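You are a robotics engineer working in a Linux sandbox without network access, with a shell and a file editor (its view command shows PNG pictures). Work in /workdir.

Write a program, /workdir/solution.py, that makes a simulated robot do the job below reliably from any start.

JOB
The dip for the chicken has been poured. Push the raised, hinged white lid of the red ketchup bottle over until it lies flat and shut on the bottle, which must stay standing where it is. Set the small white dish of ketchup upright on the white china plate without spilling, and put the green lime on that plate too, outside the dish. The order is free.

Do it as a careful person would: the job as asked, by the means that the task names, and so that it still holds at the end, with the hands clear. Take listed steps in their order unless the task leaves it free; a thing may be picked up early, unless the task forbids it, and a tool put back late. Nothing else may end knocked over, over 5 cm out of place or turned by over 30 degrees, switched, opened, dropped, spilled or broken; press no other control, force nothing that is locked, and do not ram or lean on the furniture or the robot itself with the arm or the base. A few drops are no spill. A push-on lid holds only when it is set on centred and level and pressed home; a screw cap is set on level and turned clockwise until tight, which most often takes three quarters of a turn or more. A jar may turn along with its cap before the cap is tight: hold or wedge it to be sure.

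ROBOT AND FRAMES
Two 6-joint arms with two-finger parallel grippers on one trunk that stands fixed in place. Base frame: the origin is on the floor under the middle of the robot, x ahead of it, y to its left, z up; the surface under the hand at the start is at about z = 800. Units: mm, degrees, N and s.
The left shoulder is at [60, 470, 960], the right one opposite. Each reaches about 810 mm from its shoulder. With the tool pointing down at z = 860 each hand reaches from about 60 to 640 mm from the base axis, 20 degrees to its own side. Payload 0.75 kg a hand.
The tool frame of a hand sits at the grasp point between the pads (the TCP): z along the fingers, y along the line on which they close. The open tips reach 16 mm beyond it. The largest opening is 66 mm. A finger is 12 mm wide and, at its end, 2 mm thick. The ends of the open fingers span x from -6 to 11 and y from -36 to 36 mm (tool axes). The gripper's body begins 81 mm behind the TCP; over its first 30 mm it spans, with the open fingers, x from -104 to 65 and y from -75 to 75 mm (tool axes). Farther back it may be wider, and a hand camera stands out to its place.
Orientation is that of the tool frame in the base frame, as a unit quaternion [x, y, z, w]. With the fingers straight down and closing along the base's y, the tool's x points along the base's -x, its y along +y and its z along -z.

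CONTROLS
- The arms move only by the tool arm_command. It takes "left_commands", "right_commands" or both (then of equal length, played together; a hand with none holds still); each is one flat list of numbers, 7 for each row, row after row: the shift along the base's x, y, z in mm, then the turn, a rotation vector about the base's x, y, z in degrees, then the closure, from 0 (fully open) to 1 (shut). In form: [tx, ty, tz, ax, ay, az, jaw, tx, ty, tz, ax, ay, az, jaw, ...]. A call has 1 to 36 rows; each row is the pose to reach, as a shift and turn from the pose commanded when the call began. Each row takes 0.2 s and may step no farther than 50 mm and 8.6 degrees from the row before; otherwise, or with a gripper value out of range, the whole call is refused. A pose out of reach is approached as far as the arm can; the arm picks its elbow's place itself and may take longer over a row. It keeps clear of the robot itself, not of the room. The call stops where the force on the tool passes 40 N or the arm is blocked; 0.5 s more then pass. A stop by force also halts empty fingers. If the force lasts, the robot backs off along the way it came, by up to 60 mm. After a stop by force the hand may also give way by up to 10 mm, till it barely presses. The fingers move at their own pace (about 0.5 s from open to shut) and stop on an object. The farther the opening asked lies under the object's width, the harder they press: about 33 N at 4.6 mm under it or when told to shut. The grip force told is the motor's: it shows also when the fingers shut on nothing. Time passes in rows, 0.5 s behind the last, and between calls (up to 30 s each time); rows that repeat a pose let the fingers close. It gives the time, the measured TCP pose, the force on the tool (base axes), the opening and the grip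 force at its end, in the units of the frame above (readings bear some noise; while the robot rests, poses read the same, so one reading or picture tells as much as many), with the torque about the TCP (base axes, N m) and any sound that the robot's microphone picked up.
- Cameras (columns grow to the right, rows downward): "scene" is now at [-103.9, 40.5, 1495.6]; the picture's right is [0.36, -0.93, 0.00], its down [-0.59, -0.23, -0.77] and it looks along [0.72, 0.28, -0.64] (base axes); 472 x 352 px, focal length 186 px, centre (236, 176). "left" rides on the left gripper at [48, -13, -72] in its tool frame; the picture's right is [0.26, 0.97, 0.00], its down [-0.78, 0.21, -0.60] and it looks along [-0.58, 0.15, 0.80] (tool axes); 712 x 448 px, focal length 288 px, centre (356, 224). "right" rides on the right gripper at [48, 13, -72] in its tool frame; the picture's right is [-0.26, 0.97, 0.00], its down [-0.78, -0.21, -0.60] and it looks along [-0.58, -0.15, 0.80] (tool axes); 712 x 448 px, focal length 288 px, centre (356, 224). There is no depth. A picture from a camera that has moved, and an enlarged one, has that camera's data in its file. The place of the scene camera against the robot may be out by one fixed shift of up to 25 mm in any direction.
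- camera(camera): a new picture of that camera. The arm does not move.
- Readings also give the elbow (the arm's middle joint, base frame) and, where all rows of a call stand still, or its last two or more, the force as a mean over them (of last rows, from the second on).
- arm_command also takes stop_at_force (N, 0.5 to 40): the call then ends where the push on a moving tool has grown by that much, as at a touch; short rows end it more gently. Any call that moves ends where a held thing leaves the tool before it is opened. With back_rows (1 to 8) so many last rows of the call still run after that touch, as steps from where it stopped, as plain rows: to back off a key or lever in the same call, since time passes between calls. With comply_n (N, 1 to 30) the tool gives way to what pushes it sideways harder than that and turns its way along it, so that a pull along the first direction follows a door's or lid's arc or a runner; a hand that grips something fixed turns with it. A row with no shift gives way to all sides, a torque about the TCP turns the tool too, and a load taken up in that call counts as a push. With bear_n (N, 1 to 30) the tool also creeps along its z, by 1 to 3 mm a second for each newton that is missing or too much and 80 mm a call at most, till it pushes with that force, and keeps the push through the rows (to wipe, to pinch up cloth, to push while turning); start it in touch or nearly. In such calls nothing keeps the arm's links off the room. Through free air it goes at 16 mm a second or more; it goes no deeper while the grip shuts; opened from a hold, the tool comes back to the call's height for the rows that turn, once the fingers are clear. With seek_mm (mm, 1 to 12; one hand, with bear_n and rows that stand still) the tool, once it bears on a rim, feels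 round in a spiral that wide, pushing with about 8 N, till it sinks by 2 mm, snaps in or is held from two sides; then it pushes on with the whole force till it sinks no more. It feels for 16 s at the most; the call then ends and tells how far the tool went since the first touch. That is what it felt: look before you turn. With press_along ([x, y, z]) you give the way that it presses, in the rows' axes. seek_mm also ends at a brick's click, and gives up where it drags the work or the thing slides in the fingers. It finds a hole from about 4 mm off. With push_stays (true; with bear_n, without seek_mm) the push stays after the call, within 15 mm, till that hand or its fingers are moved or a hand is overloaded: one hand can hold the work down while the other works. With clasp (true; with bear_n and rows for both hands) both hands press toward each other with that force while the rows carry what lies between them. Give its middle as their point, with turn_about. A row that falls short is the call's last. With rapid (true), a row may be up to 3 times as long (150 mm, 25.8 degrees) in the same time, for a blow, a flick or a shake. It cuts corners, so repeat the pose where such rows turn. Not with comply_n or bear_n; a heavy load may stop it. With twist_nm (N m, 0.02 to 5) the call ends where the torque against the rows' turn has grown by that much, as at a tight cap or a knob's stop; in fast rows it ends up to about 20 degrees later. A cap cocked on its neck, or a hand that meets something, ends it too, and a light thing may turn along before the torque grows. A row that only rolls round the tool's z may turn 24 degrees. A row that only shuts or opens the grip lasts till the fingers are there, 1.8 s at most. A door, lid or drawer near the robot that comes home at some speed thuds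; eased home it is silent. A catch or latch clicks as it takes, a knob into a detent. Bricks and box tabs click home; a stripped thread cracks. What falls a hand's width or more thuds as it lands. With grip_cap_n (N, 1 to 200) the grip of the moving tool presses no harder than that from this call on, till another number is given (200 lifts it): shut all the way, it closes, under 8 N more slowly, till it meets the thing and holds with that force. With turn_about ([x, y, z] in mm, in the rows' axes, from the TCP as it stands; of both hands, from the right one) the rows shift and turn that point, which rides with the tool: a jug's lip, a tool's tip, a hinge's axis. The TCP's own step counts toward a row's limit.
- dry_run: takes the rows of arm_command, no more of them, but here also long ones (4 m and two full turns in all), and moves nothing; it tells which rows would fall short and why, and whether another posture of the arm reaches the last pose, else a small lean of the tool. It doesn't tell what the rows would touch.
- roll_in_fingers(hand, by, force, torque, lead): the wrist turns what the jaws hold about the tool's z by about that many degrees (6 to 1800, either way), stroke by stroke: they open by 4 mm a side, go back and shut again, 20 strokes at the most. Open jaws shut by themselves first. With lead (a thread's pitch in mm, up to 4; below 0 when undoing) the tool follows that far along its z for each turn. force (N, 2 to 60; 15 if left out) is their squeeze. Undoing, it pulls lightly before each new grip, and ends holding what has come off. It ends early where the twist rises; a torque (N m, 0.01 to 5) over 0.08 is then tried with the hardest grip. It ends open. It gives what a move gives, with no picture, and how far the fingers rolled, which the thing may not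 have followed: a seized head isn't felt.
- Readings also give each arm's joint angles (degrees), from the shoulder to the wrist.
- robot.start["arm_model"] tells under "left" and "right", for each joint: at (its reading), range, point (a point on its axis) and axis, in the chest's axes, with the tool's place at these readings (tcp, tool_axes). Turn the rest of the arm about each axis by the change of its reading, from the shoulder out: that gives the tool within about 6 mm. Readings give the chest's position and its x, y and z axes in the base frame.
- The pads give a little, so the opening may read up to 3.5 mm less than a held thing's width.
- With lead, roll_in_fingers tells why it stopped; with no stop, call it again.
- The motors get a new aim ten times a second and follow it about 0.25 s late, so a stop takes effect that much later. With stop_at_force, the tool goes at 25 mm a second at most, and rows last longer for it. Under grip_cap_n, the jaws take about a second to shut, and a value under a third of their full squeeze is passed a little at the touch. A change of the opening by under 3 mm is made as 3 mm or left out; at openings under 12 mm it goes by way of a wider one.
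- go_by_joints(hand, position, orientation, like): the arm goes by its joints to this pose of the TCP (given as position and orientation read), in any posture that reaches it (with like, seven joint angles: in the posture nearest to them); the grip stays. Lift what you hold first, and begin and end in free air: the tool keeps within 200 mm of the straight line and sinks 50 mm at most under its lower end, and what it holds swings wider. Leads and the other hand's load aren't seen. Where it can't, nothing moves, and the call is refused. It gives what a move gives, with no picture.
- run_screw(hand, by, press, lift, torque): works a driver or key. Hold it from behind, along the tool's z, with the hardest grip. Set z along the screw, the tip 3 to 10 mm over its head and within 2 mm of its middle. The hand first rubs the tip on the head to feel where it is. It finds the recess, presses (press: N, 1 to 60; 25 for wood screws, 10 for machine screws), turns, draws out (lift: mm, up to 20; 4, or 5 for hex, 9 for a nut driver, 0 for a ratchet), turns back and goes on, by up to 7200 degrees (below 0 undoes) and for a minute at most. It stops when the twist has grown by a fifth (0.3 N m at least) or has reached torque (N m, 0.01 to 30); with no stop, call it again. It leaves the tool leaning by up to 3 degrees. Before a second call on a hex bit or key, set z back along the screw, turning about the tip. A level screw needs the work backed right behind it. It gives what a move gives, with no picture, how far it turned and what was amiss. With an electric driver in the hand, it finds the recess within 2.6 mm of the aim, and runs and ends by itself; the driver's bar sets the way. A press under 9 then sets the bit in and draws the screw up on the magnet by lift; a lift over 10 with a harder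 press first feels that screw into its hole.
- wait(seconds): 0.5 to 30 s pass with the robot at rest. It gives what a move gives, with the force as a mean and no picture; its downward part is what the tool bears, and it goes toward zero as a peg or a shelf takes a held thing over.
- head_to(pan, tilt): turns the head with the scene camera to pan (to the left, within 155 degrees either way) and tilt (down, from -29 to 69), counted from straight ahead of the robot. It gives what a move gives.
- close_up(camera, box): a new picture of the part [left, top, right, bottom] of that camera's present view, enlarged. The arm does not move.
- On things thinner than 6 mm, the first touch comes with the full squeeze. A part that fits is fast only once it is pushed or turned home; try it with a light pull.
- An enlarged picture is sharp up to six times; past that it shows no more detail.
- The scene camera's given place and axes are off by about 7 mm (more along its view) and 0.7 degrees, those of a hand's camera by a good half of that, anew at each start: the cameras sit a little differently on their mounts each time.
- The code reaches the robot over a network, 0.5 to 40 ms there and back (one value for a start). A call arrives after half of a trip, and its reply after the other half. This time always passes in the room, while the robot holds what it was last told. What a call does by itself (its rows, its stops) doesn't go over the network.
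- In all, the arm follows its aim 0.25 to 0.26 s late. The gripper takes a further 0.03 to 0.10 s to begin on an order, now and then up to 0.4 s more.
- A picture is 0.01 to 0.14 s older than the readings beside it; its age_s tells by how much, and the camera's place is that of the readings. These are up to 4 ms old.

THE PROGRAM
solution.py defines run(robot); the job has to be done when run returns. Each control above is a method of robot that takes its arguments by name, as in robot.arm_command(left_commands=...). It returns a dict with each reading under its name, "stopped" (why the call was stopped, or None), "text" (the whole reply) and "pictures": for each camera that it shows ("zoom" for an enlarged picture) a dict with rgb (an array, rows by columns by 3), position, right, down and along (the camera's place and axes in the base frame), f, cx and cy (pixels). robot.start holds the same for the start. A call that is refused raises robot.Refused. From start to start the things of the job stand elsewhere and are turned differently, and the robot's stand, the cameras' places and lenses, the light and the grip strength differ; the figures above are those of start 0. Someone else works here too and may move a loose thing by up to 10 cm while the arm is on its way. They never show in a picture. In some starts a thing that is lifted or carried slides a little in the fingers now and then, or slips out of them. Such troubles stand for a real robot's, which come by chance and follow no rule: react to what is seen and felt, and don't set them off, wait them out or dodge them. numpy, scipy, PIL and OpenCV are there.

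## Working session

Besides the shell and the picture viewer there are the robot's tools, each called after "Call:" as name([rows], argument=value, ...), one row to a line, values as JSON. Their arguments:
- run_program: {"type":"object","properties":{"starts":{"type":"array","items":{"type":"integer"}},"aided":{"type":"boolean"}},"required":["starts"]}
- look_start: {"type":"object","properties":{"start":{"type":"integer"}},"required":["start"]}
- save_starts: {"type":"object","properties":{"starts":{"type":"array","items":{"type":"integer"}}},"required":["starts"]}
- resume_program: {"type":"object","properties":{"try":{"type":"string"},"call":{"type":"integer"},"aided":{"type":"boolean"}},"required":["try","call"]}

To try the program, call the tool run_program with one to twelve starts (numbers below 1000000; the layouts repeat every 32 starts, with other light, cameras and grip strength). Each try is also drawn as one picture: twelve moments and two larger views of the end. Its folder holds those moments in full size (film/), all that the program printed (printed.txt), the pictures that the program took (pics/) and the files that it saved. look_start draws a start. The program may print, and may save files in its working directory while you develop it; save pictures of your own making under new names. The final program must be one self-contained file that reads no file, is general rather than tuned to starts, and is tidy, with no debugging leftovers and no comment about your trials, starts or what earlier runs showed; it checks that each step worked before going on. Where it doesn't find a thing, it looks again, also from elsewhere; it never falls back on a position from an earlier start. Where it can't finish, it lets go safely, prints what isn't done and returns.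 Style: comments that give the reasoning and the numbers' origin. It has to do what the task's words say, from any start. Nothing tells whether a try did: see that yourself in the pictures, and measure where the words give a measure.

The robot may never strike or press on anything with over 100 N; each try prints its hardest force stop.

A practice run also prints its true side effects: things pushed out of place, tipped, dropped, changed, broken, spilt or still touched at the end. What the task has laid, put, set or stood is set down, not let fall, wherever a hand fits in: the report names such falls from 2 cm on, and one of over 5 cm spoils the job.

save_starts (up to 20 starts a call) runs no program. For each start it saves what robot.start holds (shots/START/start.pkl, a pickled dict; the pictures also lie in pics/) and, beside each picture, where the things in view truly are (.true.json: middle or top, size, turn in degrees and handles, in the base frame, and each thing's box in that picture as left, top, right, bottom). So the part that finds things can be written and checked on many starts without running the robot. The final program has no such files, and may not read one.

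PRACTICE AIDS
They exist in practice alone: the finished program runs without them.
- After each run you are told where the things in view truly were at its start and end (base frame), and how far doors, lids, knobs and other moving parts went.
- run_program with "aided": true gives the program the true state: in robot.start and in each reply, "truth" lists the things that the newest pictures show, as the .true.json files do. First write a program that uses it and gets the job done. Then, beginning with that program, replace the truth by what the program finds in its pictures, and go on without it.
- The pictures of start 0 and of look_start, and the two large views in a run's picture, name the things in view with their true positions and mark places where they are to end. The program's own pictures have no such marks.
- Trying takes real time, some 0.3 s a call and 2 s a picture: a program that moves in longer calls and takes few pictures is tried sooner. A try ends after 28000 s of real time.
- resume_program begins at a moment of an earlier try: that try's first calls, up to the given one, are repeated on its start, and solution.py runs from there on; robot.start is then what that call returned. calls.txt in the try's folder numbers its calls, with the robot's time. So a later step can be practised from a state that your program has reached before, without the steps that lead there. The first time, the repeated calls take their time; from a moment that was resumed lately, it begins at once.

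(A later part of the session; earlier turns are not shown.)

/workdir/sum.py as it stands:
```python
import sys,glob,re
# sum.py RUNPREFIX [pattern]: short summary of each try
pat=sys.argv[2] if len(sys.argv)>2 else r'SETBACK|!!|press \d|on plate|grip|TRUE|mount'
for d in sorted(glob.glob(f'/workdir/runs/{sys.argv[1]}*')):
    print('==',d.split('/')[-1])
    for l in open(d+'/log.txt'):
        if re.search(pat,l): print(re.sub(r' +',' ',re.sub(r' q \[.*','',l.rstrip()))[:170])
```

View /tmp/m.png

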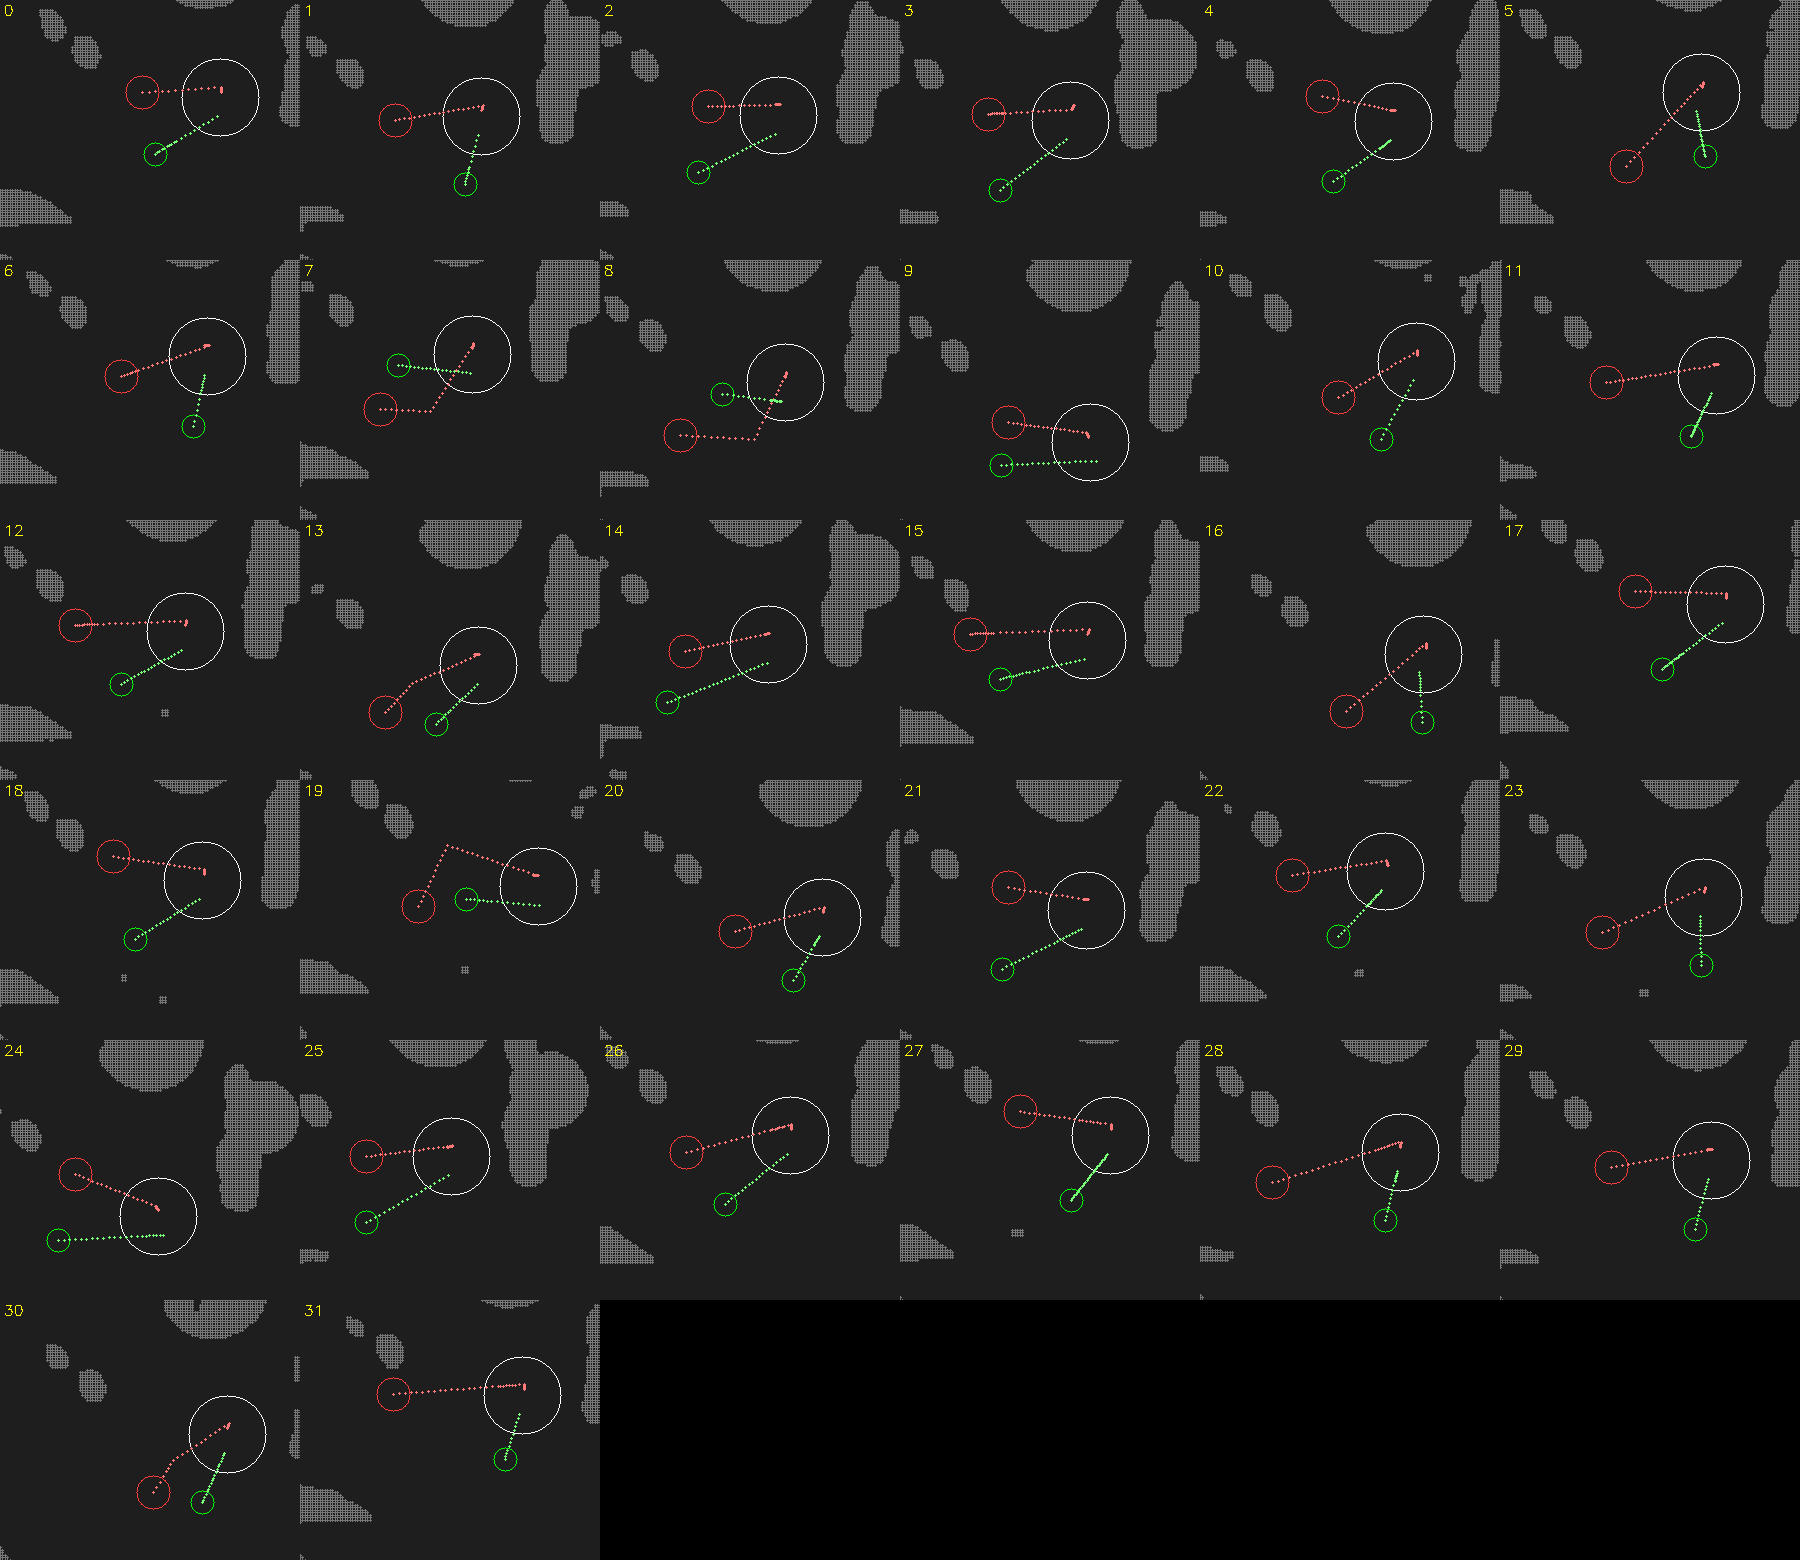

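Call:
run_program(starts=[41,20,21,54,55,25,58,28,61], aided=true)

```text
start 41: the program ran to its end; ended at 144 s after 89 calls; force stops 0; side effects: none; picture: runs/020_start41/film.png
truly, at the start (base frame, mm): tomato ketchup bottle flip lid middle [381.0, -15.0, 1014.0], turned to 110.0 degrees (shut 0.0, open 150.0); dip dish middle [331.0, 357.0, 815.0], turned 68.0 degrees; serving plate middle [284.0, 164.0, 812.0], turned -104.0 degrees; lime middle [233.0, 375.0, 823.0], turned -173.0 degrees; fried drumstick middle [565.0, -512.0, 936.0], turned -90.0 degrees; fried thigh middle [594.0, -445.0, 943.0], turned -90.0 degrees; skimmer middle [574.0, -255.0, 1054.0], turned 136.0 degrees; mesh colander middle [609.0, -502.0, 945.0], turned -90.0 degrees; middle burner knob middle [517.0, -580.0, 858.0], turned to -0.0 degrees (shut 0.0, open 170.0); left burner knob middle [525.0, -350.0, 858.0], turned to -0.0 degrees (shut 0.0, open 170.0); fried thigh middle [615.0, -561.0, 938.0], turned -90.0 degrees; long fried chicken piece middle [665.0, -336.0, 1072.0], turned -90.0 degrees; fried drumstick middle [631.0, -503.0, 938.0], turned -90.0 degrees; garlic bulb middle [490.0, 480.0, 826.0], turned -90.0 degrees; small fried chicken piece middle [642.0, -427.0, 944.0], turned -89.0 degrees; small fried chicken piece middle [665.0, -473.0, 935.0], turned -90.0 degrees
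truly, at the end (base frame, mm): tomato ketchup bottle flip lid middle [350.0, -15.0, 1000.0], turned to -0.0 degrees (shut 0.0, open 150.0); dip dish middle [307.0, 170.0, 821.0], turned 63.0 degrees; serving plate middle [282.0, 158.0, 812.0], turned -106.0 degrees; lime middle [244.0, 144.0, 834.0], turned -158.0 degrees; fried drumstick middle [565.0, -512.0, 936.0], turned -90.0 degrees; garlic bulb middle [490.0, 480.0, 826.0], turned -90.0 degrees; fried thigh middle [594.0, -445.0, 943.0], turned -90.0 degrees; skimmer middle [574.0, -255.0, 1054.0], turned 136.0 degrees; mesh colander middle [609.0, -502.0, 945.0], turned -90.0 degrees; middle burner knob middle [517.0, -580.0, 858.0], turned to -0.0 degrees (shut 0.0, open 170.0); left burner knob middle [525.0, -350.0, 858.0], turned to -0.0 degrees (shut 0.0, open 170.0); onion middle [540.0, 555.0, 839.0], turned -90.0 degrees; long fried chicken piece middle [665.0, -336.0, 1072.0], turned -90.0 degrees; fried thigh middle [615.0, -561.0, 938.0], turned -90.0 degrees; fried drumstick middle [631.0, -503.0, 938.0], turned -90.0 degrees; small fried chicken piece middle [642.0, -427.0, 944.0], turned -89.0 degrees
truly, parts that move: tomato ketchup bottle flip lid turns from 0 (shut) to 150 (open) degrees: 110 at the start, -0 to 110 on the way, -0 at the end; middle burner knob turns from 0 (shut) to 170 (open) degrees: -0 at the start, -0 to -0 on the way, -0 at the end; left burner knob turns from 0 (shut) to 170 (open) degrees: -0 at the start, -0 to -0 on the way, -0 at the end

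start 20: the program ran to its end; ended at 192 s after 127 calls; force stops 0; side effects: none; picture: runs/020_start20/film.png
truly, at the start (base frame, mm): tomato ketchup bottle flip lid middle [381.0, -97.0, 1014.0], turned to 110.0 degrees (shut 0.0, open 150.0); dip dish middle [345.0, 289.0, 815.0], turned 17.0 degrees; serving plate middle [380.0, 83.0, 812.0], turned -90.0 degrees; lime middle [234.0, 150.0, 823.0], turned -99.0 degrees; tomato ketchup bottle middle [350.0, -97.0, 898.0], turned -90.0 degrees; raw chicken plate middle [535.0, -152.0, 809.0], turned -90.0 degrees; garlic bulb middle [490.0, 398.0, 826.0], turned -90.0 degrees
truly, at the end (base frame, mm): tomato ketchup bottle flip lid middle [350.0, -97.0, 1000.0], turned to -0.0 degrees (shut 0.0, open 150.0); dip dish middle [410.0, 79.0, 822.0], turned -1.0 degrees; serving plate middle [380.0, 83.0, 812.0], turned -90.0 degrees; lime middle [338.0, 88.0, 834.0], turned -8.0 degrees; garlic bulb middle [490.0, 398.0, 826.0], turned -90.0 degrees; skimmer middle [574.0, -355.0, 1054.0], turned 136.0 degrees; onion middle [540.0, 473.0, 839.0], turned -90.0 degrees; left burner knob middle [525.0, -450.0, 858.0], turned to -0.0 degrees (shut 0.0, open 170.0); fried drumstick middle [565.0, -612.0, 936.0], turned -90.0 degrees; fried thigh middle [594.0, -545.0, 943.0], turned -90.0 degrees; long fried chicken piece middle [665.0, -436.0, 1072.0], turned -90.0 degrees; mesh colander middle [609.0, -602.0, 945.0], turned -90.0 degrees; small fried chicken piece middle [642.0, -527.0, 944.0], turned -89.0 degrees; fried drumstick middle [631.0, -603.0, 938.0], turned -90.0 degrees; middle burner knob middle [517.0, -680.0, 858.0], turned to -0.0 degrees (shut 0.0, open 170.0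); fried thigh middle [615.0, -661.0, 938.0], turned -90.0 degrees
truly, parts that move: tomato ketchup bottle flip lid turns from 0 (shut) to 150 (open) degrees: 110 at the start, -0 to 110 on the way, -0 at the end; left burner knob turns from 0 (shut) to 170 (open) degrees: -0 at the start, -0 to -0 on the way, -0 at the end; middle burner knob turns from 0 (shut) to 170 (open) degrees: -0 at the start, -0 to -0 on the way, -0 at the end
serve: the arm was stopped: stopped in row 5 (left hand): the held thing left the tool; the commanded pose is now the measured one
serve: the dish has slipped out of the fingers
serve: the arm was stopped: stopped in row 5 (left hand): the held thing left the tool; the commanded pose is now the measured one
serve: the dish has slipped out of the fingers

start 21: the program ran to its end; ended at 139 s after 89 calls; force stops 0; side effects: none; picture: runs/020_start21/film.png
truly, at the start (base frame, mm): tomato ketchup bottle flip lid middle [381.0, 3.0, 1014.0], turned to 110.0 degrees (shut 0.0, open 150.0); dip dish middle [439.0, 352.0, 815.0], turned 106.0 degrees; serving plate middle [389.0, 171.0, 812.0], turned 90.0 degrees; lime middle [249.0, 365.0, 823.0], turned -57.0 degrees; skimmer middle [574.0, -305.0, 1054.0], turned 136.0 degrees; fried drumstick middle [565.0, -562.0, 936.0], turned -90.0 degrees; fried thigh middle [594.0, -495.0, 943.0], turned -90.0 degrees; left burner knob middle [525.0, -400.0, 858.0], turned to -0.0 degrees (shut 0.0, open 170.0); long fried chicken piece middle [665.0, -386.0, 1072.0], turned -90.0 degrees; mesh colander middle [609.0, -552.0, 945.0], turned -90.0 degrees; small fried chicken piece middle [642.0, -477.0, 944.0], turned -89.0 degrees; middle burner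 knob middle [517.0, -630.0, 858.0], turned to -0.0 degrees (shut 0.0, open 170.0); fried drumstick middle [631.0, -553.0, 938.0], turned -90.0 degrees; fried thigh middle [615.0, -611.0, 938.0], turned -90.0 degrees; small fried chicken piece middle [665.0, -523.0, 935.0], turned -90.0 degrees; tomato ketchup bottle middle [350.0, 3.0, 898.0], turned -90.0 degrees
truly, at the end (base frame, mm): tomato ketchup bottle flip lid middle [350.0, 3.0, 1000.0], turned to -0.0 degrees (shut 0.0, open 150.0); dip dish middle [415.0, 161.0, 821.0], turned 43.0 degrees; serving plate middle [389.0, 171.0, 812.0], turned 89.0 degrees; lime middle [348.0, 184.0, 836.0], turned -19.0 degrees; skimmer middle [574.0, -305.0, 1054.0], turned 136.0 degrees; garlic bulb middle [490.0, 498.0, 826.0], turned -90.0 degrees; fried drumstick middle [565.0, -562.0, 936.0], turned -90.0 degrees; fried thigh middle [594.0, -495.0, 943.0], turned -90.0 degrees; left burner knob middle [525.0, -400.0, 858.0], turned to -0.0 degrees (shut 0.0, open 170.0); long fried chicken piece middle [665.0, -386.0, 1072.0], turned -90.0 degrees; mesh colander middle [609.0, -552.0, 945.0], turned -90.0 degrees; onion middle [540.0, 573.0, 839.0], turned -90.0 degrees; small fried chicken piece middle [642.0, -477.0, 944.0], turned -89.0 degrees; fried drumstick middle [631.0, -553.0, 938.0], turned -90.0 degrees; middle burner knob middle [517.0, -630.0, 858.0], turned to -0.0 degrees (shut 0.0, open 170.0); fried thigh middle [615.0, -611.0, 938.0], turned -90.0 degrees
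truly, parts that move: tomato ketchup bottle flip lid turns from 0 (shut) to 150 (open) degrees: 110 at the start, -0 to 110 on the way, -0 at the end; left burner knob turns from 0 (shut) to 170 (open) degrees: -0 at the start, -0 to -0 on the way, -0 at the end; middle burner knob turns from 0 (shut) to 170 (open) degrees: -0 at the start, -0 to -0 on the way, -0 at the end

start 54: the program ran to its end; ended at 139 s after 91 calls; force stops 0; side effects: none; picture: runs/020_start54/film.png
truly, at the start (base frame, mm): tomato ketchup bottle flip lid middle [481.0, -58.0, 1014.0], turned to 110.0 degrees (shut 0.0, open 150.0); dip dish middle [479.0, 375.0, 815.0], turned 17.0 degrees; serving plate middle [486.0, 158.0, 812.0], turned -89.0 degrees; lime middle [335.0, 267.0, 823.0], turned 20.0 degrees; tomato ketchup bottle middle [450.0, -58.0, 898.0], turned -90.0 degrees; skimmer middle [674.0, -355.0, 1054.0], turned 136.0 degrees; left burner knob middle [625.0, -450.0, 858.0], turned to -0.0 degrees (shut 0.0, open 170.0); fried drumstick middle [665.0, -612.0, 936.0], turned -90.0 degrees
truly, at the end (base frame, mm): tomato ketchup bottle flip lid middle [450.0, -58.0, 1000.0], turned to -0.0 degrees (shut 0.0, open 150.0); dip dish middle [516.0, 156.0, 822.0], turned 12.0 degrees; serving plate middle [486.0, 158.0, 812.0], turned -89.0 degrees; lime middle [445.0, 160.0, 833.0], turned 2.0 degrees; garlic bulb middle [590.0, 437.0, 826.0], turned -90.0 degrees; skimmer middle [674.0, -355.0, 1054.0], turned 136.0 degrees; left burner knob middle [625.0, -450.0, 858.0], turned to -0.0 degrees (shut 0.0, open 170.0); onion middle [640.0, 512.0, 839.0], turned -90.0 degrees
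truly, parts that move: tomato ketchup bottle flip lid turns from 0 (shut) to 150 (open) degrees: 110 at the start, -0 to 110 on the way, -0 at the end; left burner knob turns from 0 (shut) to 170 (open) degrees: -0 at the start, -0 to -0 on the way, -0 at the end; top left unit drawer slides from 0 (shut) to 595 (open) mm: 0 at the start, 0 to 0 on the way, 0 at the end; second left unit drawer slides from 0 (shut) to 595 (open) mm: 0 at the start, 0 to 0 on the way, 0 at the end

start 55: the program ran to its end; ended at 154 s after 105 calls; force stops 0; side effects: none; picture: runs/020_start55/film.png
truly, at the start (base frame, mm): tomato ketchup bottle flip lid middle [431.0, -53.0, 1014.0], turned to 110.0 degrees (shut 0.0, open 150.0); dip dish middle [346.0, 368.0, 815.0], turned 13.0 degrees; serving plate middle [430.0, 127.0, 812.0], turned -90.0 degrees; lime middle [269.0, 135.0, 823.0], turned 155.0 degrees; fried drumstick middle [615.0, -562.0, 936.0], turned -90.0 degrees; middle burner knob middle [567.0, -630.0, 858.0], turned to -0.0 degrees (shut 0.0, open 170.0); fried thigh middle [665.0, -611.0, 938.0], turned -90.0 degrees; mesh colander middle [659.0, -552.0, 945.0], turned -90.0 degrees; right burner knob middle [561.0, -793.0, 858.0], turned to -0.0 degrees (shut 0.0, open 170.0); fried thigh middle [644.0, -495.0, 943.0], turned -90.0 degrees; fried drumstick middle [681.0, -553.0, 938.0], turned -90.0 degrees; tomato ketchup bottle middle [400.0, -53.0, 898.0], turned -90.0 degrees; small fried chicken piece middle [692.0, -477.0, 944.0], turned -89.0 degrees; small fried chicken piece middle [715.0, -523.0, 935.0], turned -90.0 degrees; pan support middle [682.0, -839.0, 912.0], turned -94.0 degrees; left burner knob middle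 [575.0, -400.0, 858.0], turned to -0.0 degrees (shut 0.0, open 170.0)
truly, at the end (base frame, mm): tomato ketchup bottle flip lid middle [400.0, -53.0, 1000.0], turned to -0.0 degrees (shut 0.0, open 150.0); dip dish middle [456.0, 121.0, 821.0], turned -53.0 degrees; serving plate middle [430.0, 127.0, 812.0], turned -90.0 degrees; lime middle [389.0, 134.0, 834.0], turned 178.0 degrees; fried drumstick middle [615.0, -562.0, 936.0], turned -90.0 degrees; middle burner knob middle [567.0, -630.0, 858.0], turned to -0.0 degrees (shut 0.0, open 170.0); fried thigh middle [665.0, -611.0, 938.0], turned -90.0 degrees; mesh colander middle [659.0, -552.0, 945.0], turned -90.0 degrees; right burner knob middle [561.0, -793.0, 858.0], turned to -0.0 degrees (shut 0.0, open 170.0); fried thigh middle [644.0, -495.0, 943.0], turned -90.0 degrees; garlic bulb middle [540.0, 442.0, 826.0], turned -90.0 degrees; fried drumstick middle [681.0, -553.0, 938.0], turned -90.0 degrees; small fried chicken piece middle [692.0, -477.0, 944.0], turned -89.0 degrees; onion middle [590.0, 517.0, 839.0], turned -90.0 degrees; small fried chicken piece middle [715.0, -523.0, 935.0], turned -90.0 degrees; pan support middle [682.0, -839.0, 912.0], turned -94.0 degrees
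truly, parts that move: tomato ketchup bottle flip lid turns from 0 (shut) to 150 (open) degrees: 110 at the start, -0 to 110 on the way, -0 at the end; middle burner knob turns from 0 (shut) to 170 (open) degrees: -0 at the start, -0 to -0 on the way, -0 at the end; right burner knob turns from 0 (shut) to 170 (open) degrees: -0 at the start, -0 to -0 on the way, -0 at the end; left burner knob turns from 0 (shut) to 170 (open) degrees: -0 at the start, -0 to -0 on the way, -0 at the end; top left unit drawer slides from 0 (shut) to 595 (open) mm: 0 at the start, 0 to 0 on the way, 0 at the end; second left unit drawer slides from 0 (shut) to 595 (open) mm: 0 at the start, 0 to 0 on the way, 0 at the end
serve: the arm was stopped: stopped in row 5 (left hand): the held thing left the tool; the commanded pose is now the measured one
serve: the dish has slipped out of the fingers

start 25: the program ran to its end; ended at 150 s after 95 calls; force stops 0; side effects: none; picture: runs/020_start25/film.png
truly, at the start (base frame, mm): tomato ketchup bottle flip lid middle [431.0, 59.0, 1014.0], turned to 110.0 degrees (shut 0.0, open 150.0); dip dish middle [434.0, 435.0, 815.0], turned 1.0 degrees; serving plate middle [430.0, 239.0, 812.0], turned -90.0 degrees; lime middle [277.0, 438.0, 823.0], turned 40.0 degrees; garlic bulb middle [540.0, 554.0, 826.0], turned -90.0 degrees; fried drumstick middle [615.0, -512.0, 936.0], turned -90.0 degrees; fried thigh middle [644.0, -445.0, 943.0], turned -90.0 degrees; onion middle [590.0, 629.0, 839.0], turned -90.0 degrees; skimmer middle [624.0, -255.0, 1054.0], turned 136.0 degrees; middle burner knob middle [567.0, -580.0, 858.0], turned to -0.0 degrees (shut 0.0, open 170.0); mesh colander middle [659.0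, -502.0, 945.0], turned -90.0 degrees; left burner knob middle [575.0, -350.0, 858.0], turned to -0.0 degrees (shut 0.0, open 170.0); fried thigh middle [665.0, -561.0, 938.0], turned -90.0 degrees; fried drumstick middle [681.0, -503.0, 938.0], turned -90.0 degrees; long fried chicken piece middle [715.0, -336.0, 1072.0], turned -90.0 degrees; small fried chicken piece middle [692.0, -427.0, 944.0], turned -89.0 degrees
truly, at the end (base frame, mm): tomato ketchup bottle flip lid middle [400.0, 59.0, 1000.0], turned to -0.0 degrees (shut 0.0, open 150.0); dip dish middle [460.0, 233.0, 822.0], turned 0.0 degrees; serving plate middle [430.0, 239.0, 812.0], turned -90.0 degrees; lime middle [390.0, 245.0, 833.0], turned -4.0 degrees; fried drumstick middle [615.0, -512.0, 936.0], turned -90.0 degrees; garlic bulb middle [540.0, 554.0, 826.0], turned -90.0 degrees; fried thigh middle [644.0, -445.0, 943.0], turned -90.0 degrees; skimmer middle [624.0, -255.0, 1054.0], turned 136.0 degrees; tomato ketchup bottle middle [400.0, 59.0, 898.0], turned -90.0 degrees; middle burner knob middle [567.0, -580.0, 858.0], turned to -0.0 degrees (shut 0.0, open 170.0); mesh colander middle [659.0, -502.0, 945.0], turned -90.0 degrees; left burner knob middle [575.0, -350.0, 858.0], turned to -0.0 degrees (shut 0.0, open 170.0); fried thigh middle [665.0, -561.0, 938.0], turned -90.0 degrees; fried drumstick middle [681.0, -503.0, 938.0], turned -90.0 degrees; long fried chicken piece middle [715.0, -336.0, 1072.0], turned -90.0 degrees; small fried chicken piece middle [692.0, -427.0, 944.0], turned -89.0 degrees
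truly, parts that move: tomato ketchup bottle flip lid turns from 0 (shut) to 150 (open) degrees: 110 at the start, -0 to 110 on the way, -0 at the end; middle burner knob turns from 0 (shut) to 170 (open) degrees: -0 at the start, -0 to -0 on the way, -0 at the end; left burner knob turns from 0 (shut) to 170 (open) degrees: -0 at the start, -0 to -0 on the way, -0 at the end; top left unit drawer slides from 0 (shut) to 595 (open) mm: 0 at the start, 0 to 0 on the way, 0 at the end; second left unit drawer slides from 0 (shut) to 595 (open) mm: 0 at the start, 0 to 0 on the way, 0 at the end

start 58: the program ran to its end; ended at 133 s after 89 calls; force stops 0; side effects: none; picture: runs/020_start58/film.png
truly, at the start (base frame, mm): tomato ketchup bottle flip lid middle [481.0, -25.0, 1014.0], turned to 110.0 degrees (shut 0.0, open 150.0); dip dish middle [440.0, 394.0, 815.0], turned -180.0 degrees; serving plate middle [480.0, 155.0, 812.0], turned -90.0 degrees; lime middle [320.0, 305.0, 823.0], turned 1.0 degrees; tomato ketchup bottle middle [450.0, -25.0, 898.0], turned -90.0 degrees; fried drumstick middle [665.0, -562.0, 936.0], turned -90.0 degrees; skimmer middle [674.0, -305.0, 1054.0], turned 136.0 degrees; left burner knob middle [625.0, -400.0, 858.0], turned to -0.0 degrees (shut 0.0, open 170.0); fried thigh middle [694.0, -495.0, 943.0], turned -90.0 degrees
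truly, at the end (base frame, mm): tomato ketchup bottle flip lid middle [450.0, -25.0, 1000.0], turned to -0.0 degrees (shut 0.0, open 150.0); dip dish middle [508.0, 146.0, 822.0], turned 104.0 degrees; serving plate middle [480.0, 155.0, 812.0], turned -90.0 degrees; lime middle [441.0, 162.0, 831.0], turned -13.0 degrees; garlic bulb middle [590.0, 470.0, 826.0], turned -90.0 degrees; fried drumstick middle [665.0, -562.0, 936.0], turned -90.0 degrees; skimmer middle [674.0, -305.0, 1054.0], turned 136.0 degrees; left burner knob middle [625.0, -400.0, 858.0], turned to -0.0 degrees (shut 0.0, open 170.0)
truly, parts that move: tomato ketchup bottle flip lid turns from 0 (shut) to 150 (open) degrees: 110 at the start, -0 to 110 on the way, -0 at the end; left burner knob turns from 0 (shut) to 170 (open) degrees: -0 at the start, -0 to -0 on the way, -0 at the end; top left unit drawer slides from 0 (shut) to 595 (open) mm: 0 at the start, 0 to 0 on the way, 0 at the end; second left unit drawer slides from 0 (shut) to 595 (open) mm: 0 at the start, 0 to 0 on the way, 0 at the end

start 28: the program ran to its end; ended at 150 s after 96 calls; force stops 0; side effects: none; picture: runs/020_start28/film.png
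truly, at the start (base frame, mm): tomato ketchup bottle flip lid middle [431.0, -53.0, 1014.0], turned to 110.0 degrees (shut 0.0, open 150.0); dip dish middle [366.0, 428.0, 815.0], turned -44.0 degrees; serving plate middle [430.0, 127.0, 812.0], turned -90.0 degrees; lime middle [278.0, 165.0, 823.0], turned -40.0 degrees; tomato ketchup bottle middle [400.0, -53.0, 898.0], turned -90.0 degrees; skimmer middle [624.0, -305.0, 1054.0], turned 136.0 degrees; fried drumstick middle [615.0, -562.0, 936.0], turned -90.0 degrees; fried thigh middle [644.0, -495.0, 943.0], turned -90.0 degrees; left burner knob middle [575.0, -400.0, 858.0], turned to -0.0 degrees (shut 0.0, open 170.0); mesh colander middle [659.0, -552.0, 945.0], turned -90.0 degrees; long fried chicken piece middle [715.0, -386.0, 1072.0], turned -90.0 degrees; middle burner knob middle [567.0, -630.0, 858.0], turned to -0.0 degrees (shut 0.0, open 170.0); small fried chicken piece middle [692.0, -477.0, 944.0], turned -89.0 degrees; fried drumstick middle [681.0, -553.0, 938.0], turned -90.0 degrees
truly, at the end (base frame, mm): tomato ketchup bottle flip lid middle [400.0, -53.0, 1000.0], turned to -0.0 degrees (shut 0.0, open 150.0); dip dish middle [461.0, 117.0, 823.0], turned -116.0 degrees; serving plate middle [430.0, 127.0, 812.0], turned -90.0 degrees; lime middle [392.0, 138.0, 832.0], turned -16.0 degrees; garlic bulb middle [540.0, 442.0, 826.0], turned -90.0 degrees; skimmer middle [624.0, -305.0, 1054.0], turned 136.0 degrees; fried drumstick middle [615.0, -562.0, 936.0], turned -90.0 degrees; fried thigh middle [644.0, -495.0, 943.0], turned -90.0 degrees; onion middle [590.0, 517.0, 839.0], turned -90.0 degrees; left burner knob middle [575.0, -400.0, 858.0], turned to -0.0 degrees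 (shut 0.0, open 170.0); mesh colander middle [659.0, -552.0, 945.0], turned -90.0 degrees; long fried chicken piece middle [715.0, -386.0, 1072.0], turned -90.0 degrees; middle burner knob middle [567.0, -630.0, 858.0], turned to -0.0 degrees (shut 0.0, open 170.0); small fried chicken piece middle [692.0, -477.0, 944.0], turned -89.0 degrees; fried drumstick middle [681.0, -553.0, 938.0], turned -90.0 degrees
truly, parts that move: tomato ketchup bottle flip lid turns from 0 (shut) to 150 (open) degrees: 110 at the start, -0 to 110 on the way, -0 at the end; left burner knob turns from 0 (shut) to 170 (open) degrees: -0 at the start, -0 to -0 on the way, -0 at the end; middle burner knob turns from 0 (shut) to 170 (open) degrees: -0 at the start, -0 to -0 on the way, -0 at the end; top left unit drawer slides from 0 (shut) to 595 (open) mm: 0 at the start, 0 to 0 on the way, 0 at the end; red pressure pin slides from 0 (shut) to 7 (open) mm: -0 at the start, -0 to -0 on the way, -0 at the end; second left unit drawer slides from 0 (shut) to 595 (open) mm: 0 at the start, 0 to 0 on the way, 0 at the end

start 61: the program ran to its end; ended at 145 s after 93 calls; force stops 0; side effects: none; picture: runs/020_start61/film.png
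truly, at the start (base frame, mm): tomato ketchup bottle flip lid middle [431.0, -54.0, 1014.0], turned to 110.0 degrees (shut 0.0, open 150.0); dip dish middle [411.0, 361.0, 815.0], turned -44.0 degrees; serving plate middle [430.0, 126.0, 812.0], turned -90.0 degrees; lime middle [270.0, 164.0, 823.0], turned -111.0 degrees; skimmer middle [624.0, -305.0, 1054.0], turned 136.0 degrees; fried drumstick middle [615.0, -562.0, 936.0], turned -90.0 degrees; tomato ketchup bottle middle [400.0, -54.0, 898.0], turned -90.0 degrees; fried thigh middle [644.0, -495.0, 943.0], turned -90.0 degrees; left burner knob middle [575.0, -400.0, 858.0], turned to -0.0 degrees (shut 0.0, open 170.0); mesh colander middle [659.0, -552.0, 945.0], turned -90.0 degrees; long fried chicken piece middle [715.0, -386.0, 1072.0], turned -90.0 degrees; middle burner knob middle [567.0, -630.0, 858.0], turned to -0.0 degrees (shut 0.0, open 170.0); small fried chicken piece middle [692.0, -477.0, 944.0], turned -89.0 degrees; fried drumstick middle [681.0, -553.0, 938.0], turned -90.0 degrees; fried thigh middle [665.0, -611.0, 938.0], turned -90.0 degrees
truly, at the end (base frame, mm): tomato ketchup bottle flip lid middle [400.0, -54.0, 1000.0], turned to -0.0 degrees (shut 0.0, open 150.0); dip dish middle [458.0, 118.0, 822.0], turned -46.0 degrees; serving plate middle [430.0, 126.0, 812.0], turned -90.0 degrees; lime middle [389.0, 134.0, 835.0], turned -14.0 degrees; garlic bulb middle [540.0, 441.0, 826.0], turned -90.0 degrees; skimmer middle [624.0, -305.0, 1054.0], turned 136.0 degrees; fried drumstick middle [615.0, -562.0, 936.0], turned -90.0 degrees; fried thigh middle [644.0, -495.0, 943.0], turned -90.0 degrees; onion middle [590.0, 516.0, 839.0], turned -90.0 degrees; left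 burner knob middle [575.0, -400.0, 858.0], turned to -0.0 degrees (shut 0.0, open 170.0); mesh colander middle [659.0, -552.0, 945.0], turned -90.0 degrees; long fried chicken piece middle [715.0, -386.0, 1072.0], turned -90.0 degrees; middle burner knob middle [567.0, -630.0, 858.0], turned to -0.0 degrees (shut 0.0, open 170.0); small fried chicken piece middle [692.0, -477.0, 944.0], turned -89.0 degrees; fried drumstick middle [681.0, -553.0, 938.0], turned -90.0 degrees
truly, parts that move: tomato ketchup bottle flip lid turns from 0 (shut) to 150 (open) degrees: 110 at the start, -0 to 110 on the way, -0 at the end; left burner knob turns from 0 (shut) to 170 (open) degrees: -0 at the start, -0 to -0 on the way, -0 at the end; middle burner knob turns from 0 (shut) to 170 (open) degrees: -0 at the start, -0 to -0 on the way, -0 at the end; top left unit drawer slides from 0 (shut) to 595 (open) mm: 0 at the start, 0 to 0 on the way, 0 at the end; second left unit drawer slides from 0 (shut) to 595 (open) mm: 0 at the start, 0 to 0 on the way, 0 at the end
```

```bash
cd /workdir; python sum.py 020 'SETBACK|!!.*(stop|thud|reach)|^press|FAILED|on plate|carry height' | cut -c1-150
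```

```text
== 020_start20
press 2 [0. 0. 0.] [ 331.7 -105.3 1027.1] [ 8.3 -18.4 8.8]
press 2 [-0.1 0.1 -0.1] [ 331.1 -104.7 1026.7] [ 4.4 -15.9 10.6]
press 2 [-0.5 0.6 -0.3] [ 330.8 -103.5 1026.6] [1. 1.3 5.9]
press 2 [-0.7 1.4 -0.4] [ 328.9 -103.1 1026.7] [-8.4 14.3 4.7]
press 2 [-2. 1.7 -0.3] [ 330.5 -104.4 1026.3] [-7.5 14.5 7.7]
press 3 [-0.9 0.8 -0.6] [ 330.6 -104.5 1024.3] [-8.8 16.7 11. ] heard: click
carry height 35.80650274154516 [np.float64(-0.0), np.float64(-0.0), np.float64(-0.0), 15.0]
 !! ['stopped in row 5 (left hand): the held thing left the tool; the commanded pose is now the measured one'] stopped in row 5 (left hand): the held 
SETBACK serve the arm was stopped: stopped in row 5 (left hand): the held thing left the tool; the commanded pose is now the measured one
SETBACK serve the dish has slipped out of the fingers
carry height 36.28782173607158 [np.float64(-0.0), np.float64(-0.0), np.float64(0.0), 15.0]
 !! ['stopped in row 5 (left hand): the held thing left the tool; the commanded pose is now the measured one'] stopped in row 5 (left hand): the held 
SETBACK serve the arm was stopped: stopped in row 5 (left hand): the held thing left the tool; the commanded pose is now the measured one
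SETBACK serve the dish has slipped out of the fingers
carry height 36.442356879066665 [np.float64(0.0), np.float64(0.0), np.float64(0.0), 15.0]
dish on plate [26.9 -3.8 4.2] [-0.7 1.1 57.3]
dish on plate [26.9 -3.8 4.3] [-0.8 1.1 57.3]
carry height 36.0 [np.float64(-0.0), np.float64(0.0), np.float64(0.0), 15.0]
lime on plate [-41.7 7.1 13.1] 72.94234402674348
dish on plate [30.3 -4.6 4.5] [-0.8 0.8 57.3]
== 020_start21
press 2 [0. 0. 0.] [ 339.6 6.9 1025.9] [-0.3 -3.8 13.2]
press 2 [-0.3 0.6 -0.3] [ 339.5 7.4 1024.1] [ 2.1 -3.9 18.2] heard: click
carry height 35.53231867307056 [np.float64(-0.0), np.float64(-0.0), np.float64(-0.0), 15.0]
dish on plate [26.6 -7. 3.8] [-0.7 0.1 57.3]
dish on plate [26.6 -6.9 3.9] [-0.7 -0. 57.3]
carry height 36.0 [np.float64(-0.0), np.float64(-0.0), np.float64(0.0), 15.0]
lime on plate [-41.9 10.1 13.9] 71.77453144937134
dish on plate [27.7 -7.3 3.8] [-0.2 0.1 57.3]
== 020_start25
press 2 [0. 0. 0.] [ 385.1 47.2 1029.7] [ 4. -7.8 16.1]
press 2 [-0.3 0.1 -0.2] [ 384. 47.5 1029.4] [ 3.4 -6.2 19. ]
press 2 [-1.1 0.3 -0.4] [ 383.4 48.4 1027.5] [-2.5 2.3 16.9] heard: click
carry height 35.21733297593812 [np.float64(-0.0), np.float64(-0.0), np.float64(-0.0), 15.0]
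dish on plate [28.3 -6.5 4.4] [-0.9 1.3 57.3]
dish on plate [28.3 -6.5 4.3] [-1.2 1.5 57.3]
carry height 36.0 [np.float64(-0.0), np.float64(-0.0), np.float64(-0.0), 15.0]
lime on plate [-40.3 8.7 12.4] 73.08327766953016
dish on plate [31. -7.2 5.1] [-1.6 2. 57.2]
== 020_start28
press 2 [0. 0. 0.] [ 387.4 -57. 1030. ] [ 6.3 -13.7 18. ]
press 2 [-0.1 0. -0.3] [ 386.9 -56. 1029.4] [ 6.4 -11.1 21.5]
press 2 [-0.5 0.7 -0.7] [ 386.3 -55.1 1029.3] [-7. 7.6 11.9]
press 2 [-0.9 1.3 -0.8] [ 386.1 -55.2 1029.1] [-4.3 3. 19.9]
press 2 [-1. 1.3 -0.9] [ 386.4 -55.6 1028.9] [-12.9 17.6 14.7]
press 3 [-0.8 1. -1. ] [ 386.4 -55.7 1026.9] [-12.5 19.1 17.8] heard: click
carry height 35.76615943738216 [np.float64(0.0), np.float64(0.0), np.float64(0.0), 15.0]
dish on plate [27.7 -7.2 4.6] [-1.5 0.6 57.3]
dish on plate [27.7 -7.1 4.5] [-1.3 0.4 57.3]
carry height 36.0 [np.float64(-0.0), np.float64(0.0), np.float64(0.0), 15.0]
lime on plate [-37.9 12. 9.6] 75.12904880563212
dish on plate [34. -9.9 6.6] [-6.3 1.6 56.9]
== 020_start41
press 2 [0. 0. 0.] [ 342.6 -16.8 1022.6] [ 4.2 -8.9 17. ]
press 2 [ 0.1 0. -0.3] [ 341. -15.7 1020.5] [-1.1 0.5 13.9] heard: click
carry height 35.4963251883953 [np.float64(-0.0), np.float64(0.0), np.float64(0.0), 15.0]
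dish on plate [25.9 7.4 1.8] [-3.5 3.6 57.1]
dish on plate [25.7 7.5 2.5] [-3.3 4. 57.1]
carry height 36.0 [np.float64(-0.0), np.float64(-0.0), np.float64(-0.0), 15.0]
lime on plate [-39.8 -12.5 9.2] 72.24447204229489
dish on plate [29.6 7.7 0.9] [-3.8 5.3 56.9]
== 020_start54
press 2 [0. 0. 0.] [ 446.4 -53.4 1018.4] [ 3. -4.4 10.9]
press 2 [ 0.2 -0.1 -0.2] [ 445.5 -51.9 1018.3] [ 10.6 -13.7 20.3]
press 2 [-0.4 1. -0.3] [ 444.8 -51.4 1016.8] [-6.8 9.2 10.8] heard: click
carry height 35.841620570511736 [np.float64(-0.0), np.float64(0.0), np.float64(0.0), 15.0]
dish on plate [28. -2.7 2.7] [ 0.5 0.9 57.3]
dish on plate [28. -2.5 2.7] [ 0.7 0.8 57.3]
carry height 36.0 [np.float64(-0.0), np.float64(0.0), np.float64(0.0), 15.0]
lime on plate [-40.9 4.7 12.7] 72.28048722601781
dish on plate [30.9 -3. 2.8] [ 0.9 1.2 57.3]
== 020_start55
carry height 34.903708987223126 [np.float64(-0.0), np.float64(-0.0), np.float64(0.0), 15.0]
 !! ['stopped in row 5 (left hand): the held thing left the tool; the commanded pose is now the measured one'] stopped in row 5 (left hand): the held 
SETBACK serve the arm was stopped: stopped in row 5 (left hand): the held thing left the tool; the commanded pose is now the measured one
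SETBACK serve the dish has slipped out of the fingers
carry height 34.63149182347047 [np.float64(-0.0), np.float64(-0.0), np.float64(0.0), 15.0]
dish on plate [25.6 -4.6 5.1] [ 0.3 0.4 57.3]
dish on plate [25.7 -4.6 5. ] [ 0.2 0.4 57.3]
carry height 36.0 [np.float64(-0.0), np.float64(-0.0), np.float64(-0.0), 15.0]
lime on plate [-42.4 5.8 6.4] 69.69198744947538
dish on plate [26.5 -4.9 4.8] [ 0.8 0.3 57.3]
== 020_start58
press 2 [0. 0. 0.] [ 433.6 -27.5 1030.1] [ 9.2 -12. 5.9] heard: click
carry height 34.66787520358605 [np.float64(0.0), np.float64(0.0), np.float64(0.0), 15.0]
dish on plate [25.1 -6.4 3.5] [ 0.3 -0.6 57.3]
dish on plate [24.6 -6.5 4.2] [ 0.9 -0.4 57.3]
carry height 36.0 [np.float64(0.0), np.float64(0.0), np.float64(0.0), 15.0]
lime on plate [-39.4 6.8 7.2] 70.24400996154561
dish on plate [29.4 -7.2 3.2] [ 0.4 -1.1 57.3]
== 020_start61
press 2 [0. 0. 0.] [ 384.9 -58. 1027.3] [ 11.1 -19.1 10.3]
press 2 [-0.1 0.1 -0.1] [ 384.4 -57.4 1026.9] [ 9.8 -17.9 12.7]
press 2 [-0.5 0.6 -0.4] [ 383.8 -56.4 1026.9] [ 5.7 -10.6 14.2]
press 2 [-0.9 1.3 -0.4] [ 383.2 -56.1 1027.1] [-9.3 11. 4.9]
press 2 [-1.3 1.5 -0.3] [ 383.4 -56.4 1026.9] [-2.7 2.9 14. ]
press 3 [-1.2 1.3 -0.4] [ 383.5 -57.2 1024.3] [-1.3 -1.9 23.1] heard: click
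carry height 35.56100540296757 [np.float64(-0.0), np.float64(0.0), np.float64(0.0), 15.0]
dish on plate [26.8 -5. 5.3] [-0.6 1.2 57.3]
dish on plate [26.8 -4.9 5.4] [-0.5 1.1 57.3]
carry height 36.0 [np.float64(-0.0), np.float64(0.0), np.float64(0.0), 15.0]
lime on plate [-41.8 6.1 13.4] 71.4730496584503
dish on plate [28.8 -5.2 5.7] [-0.2 1.1 57.3]
```

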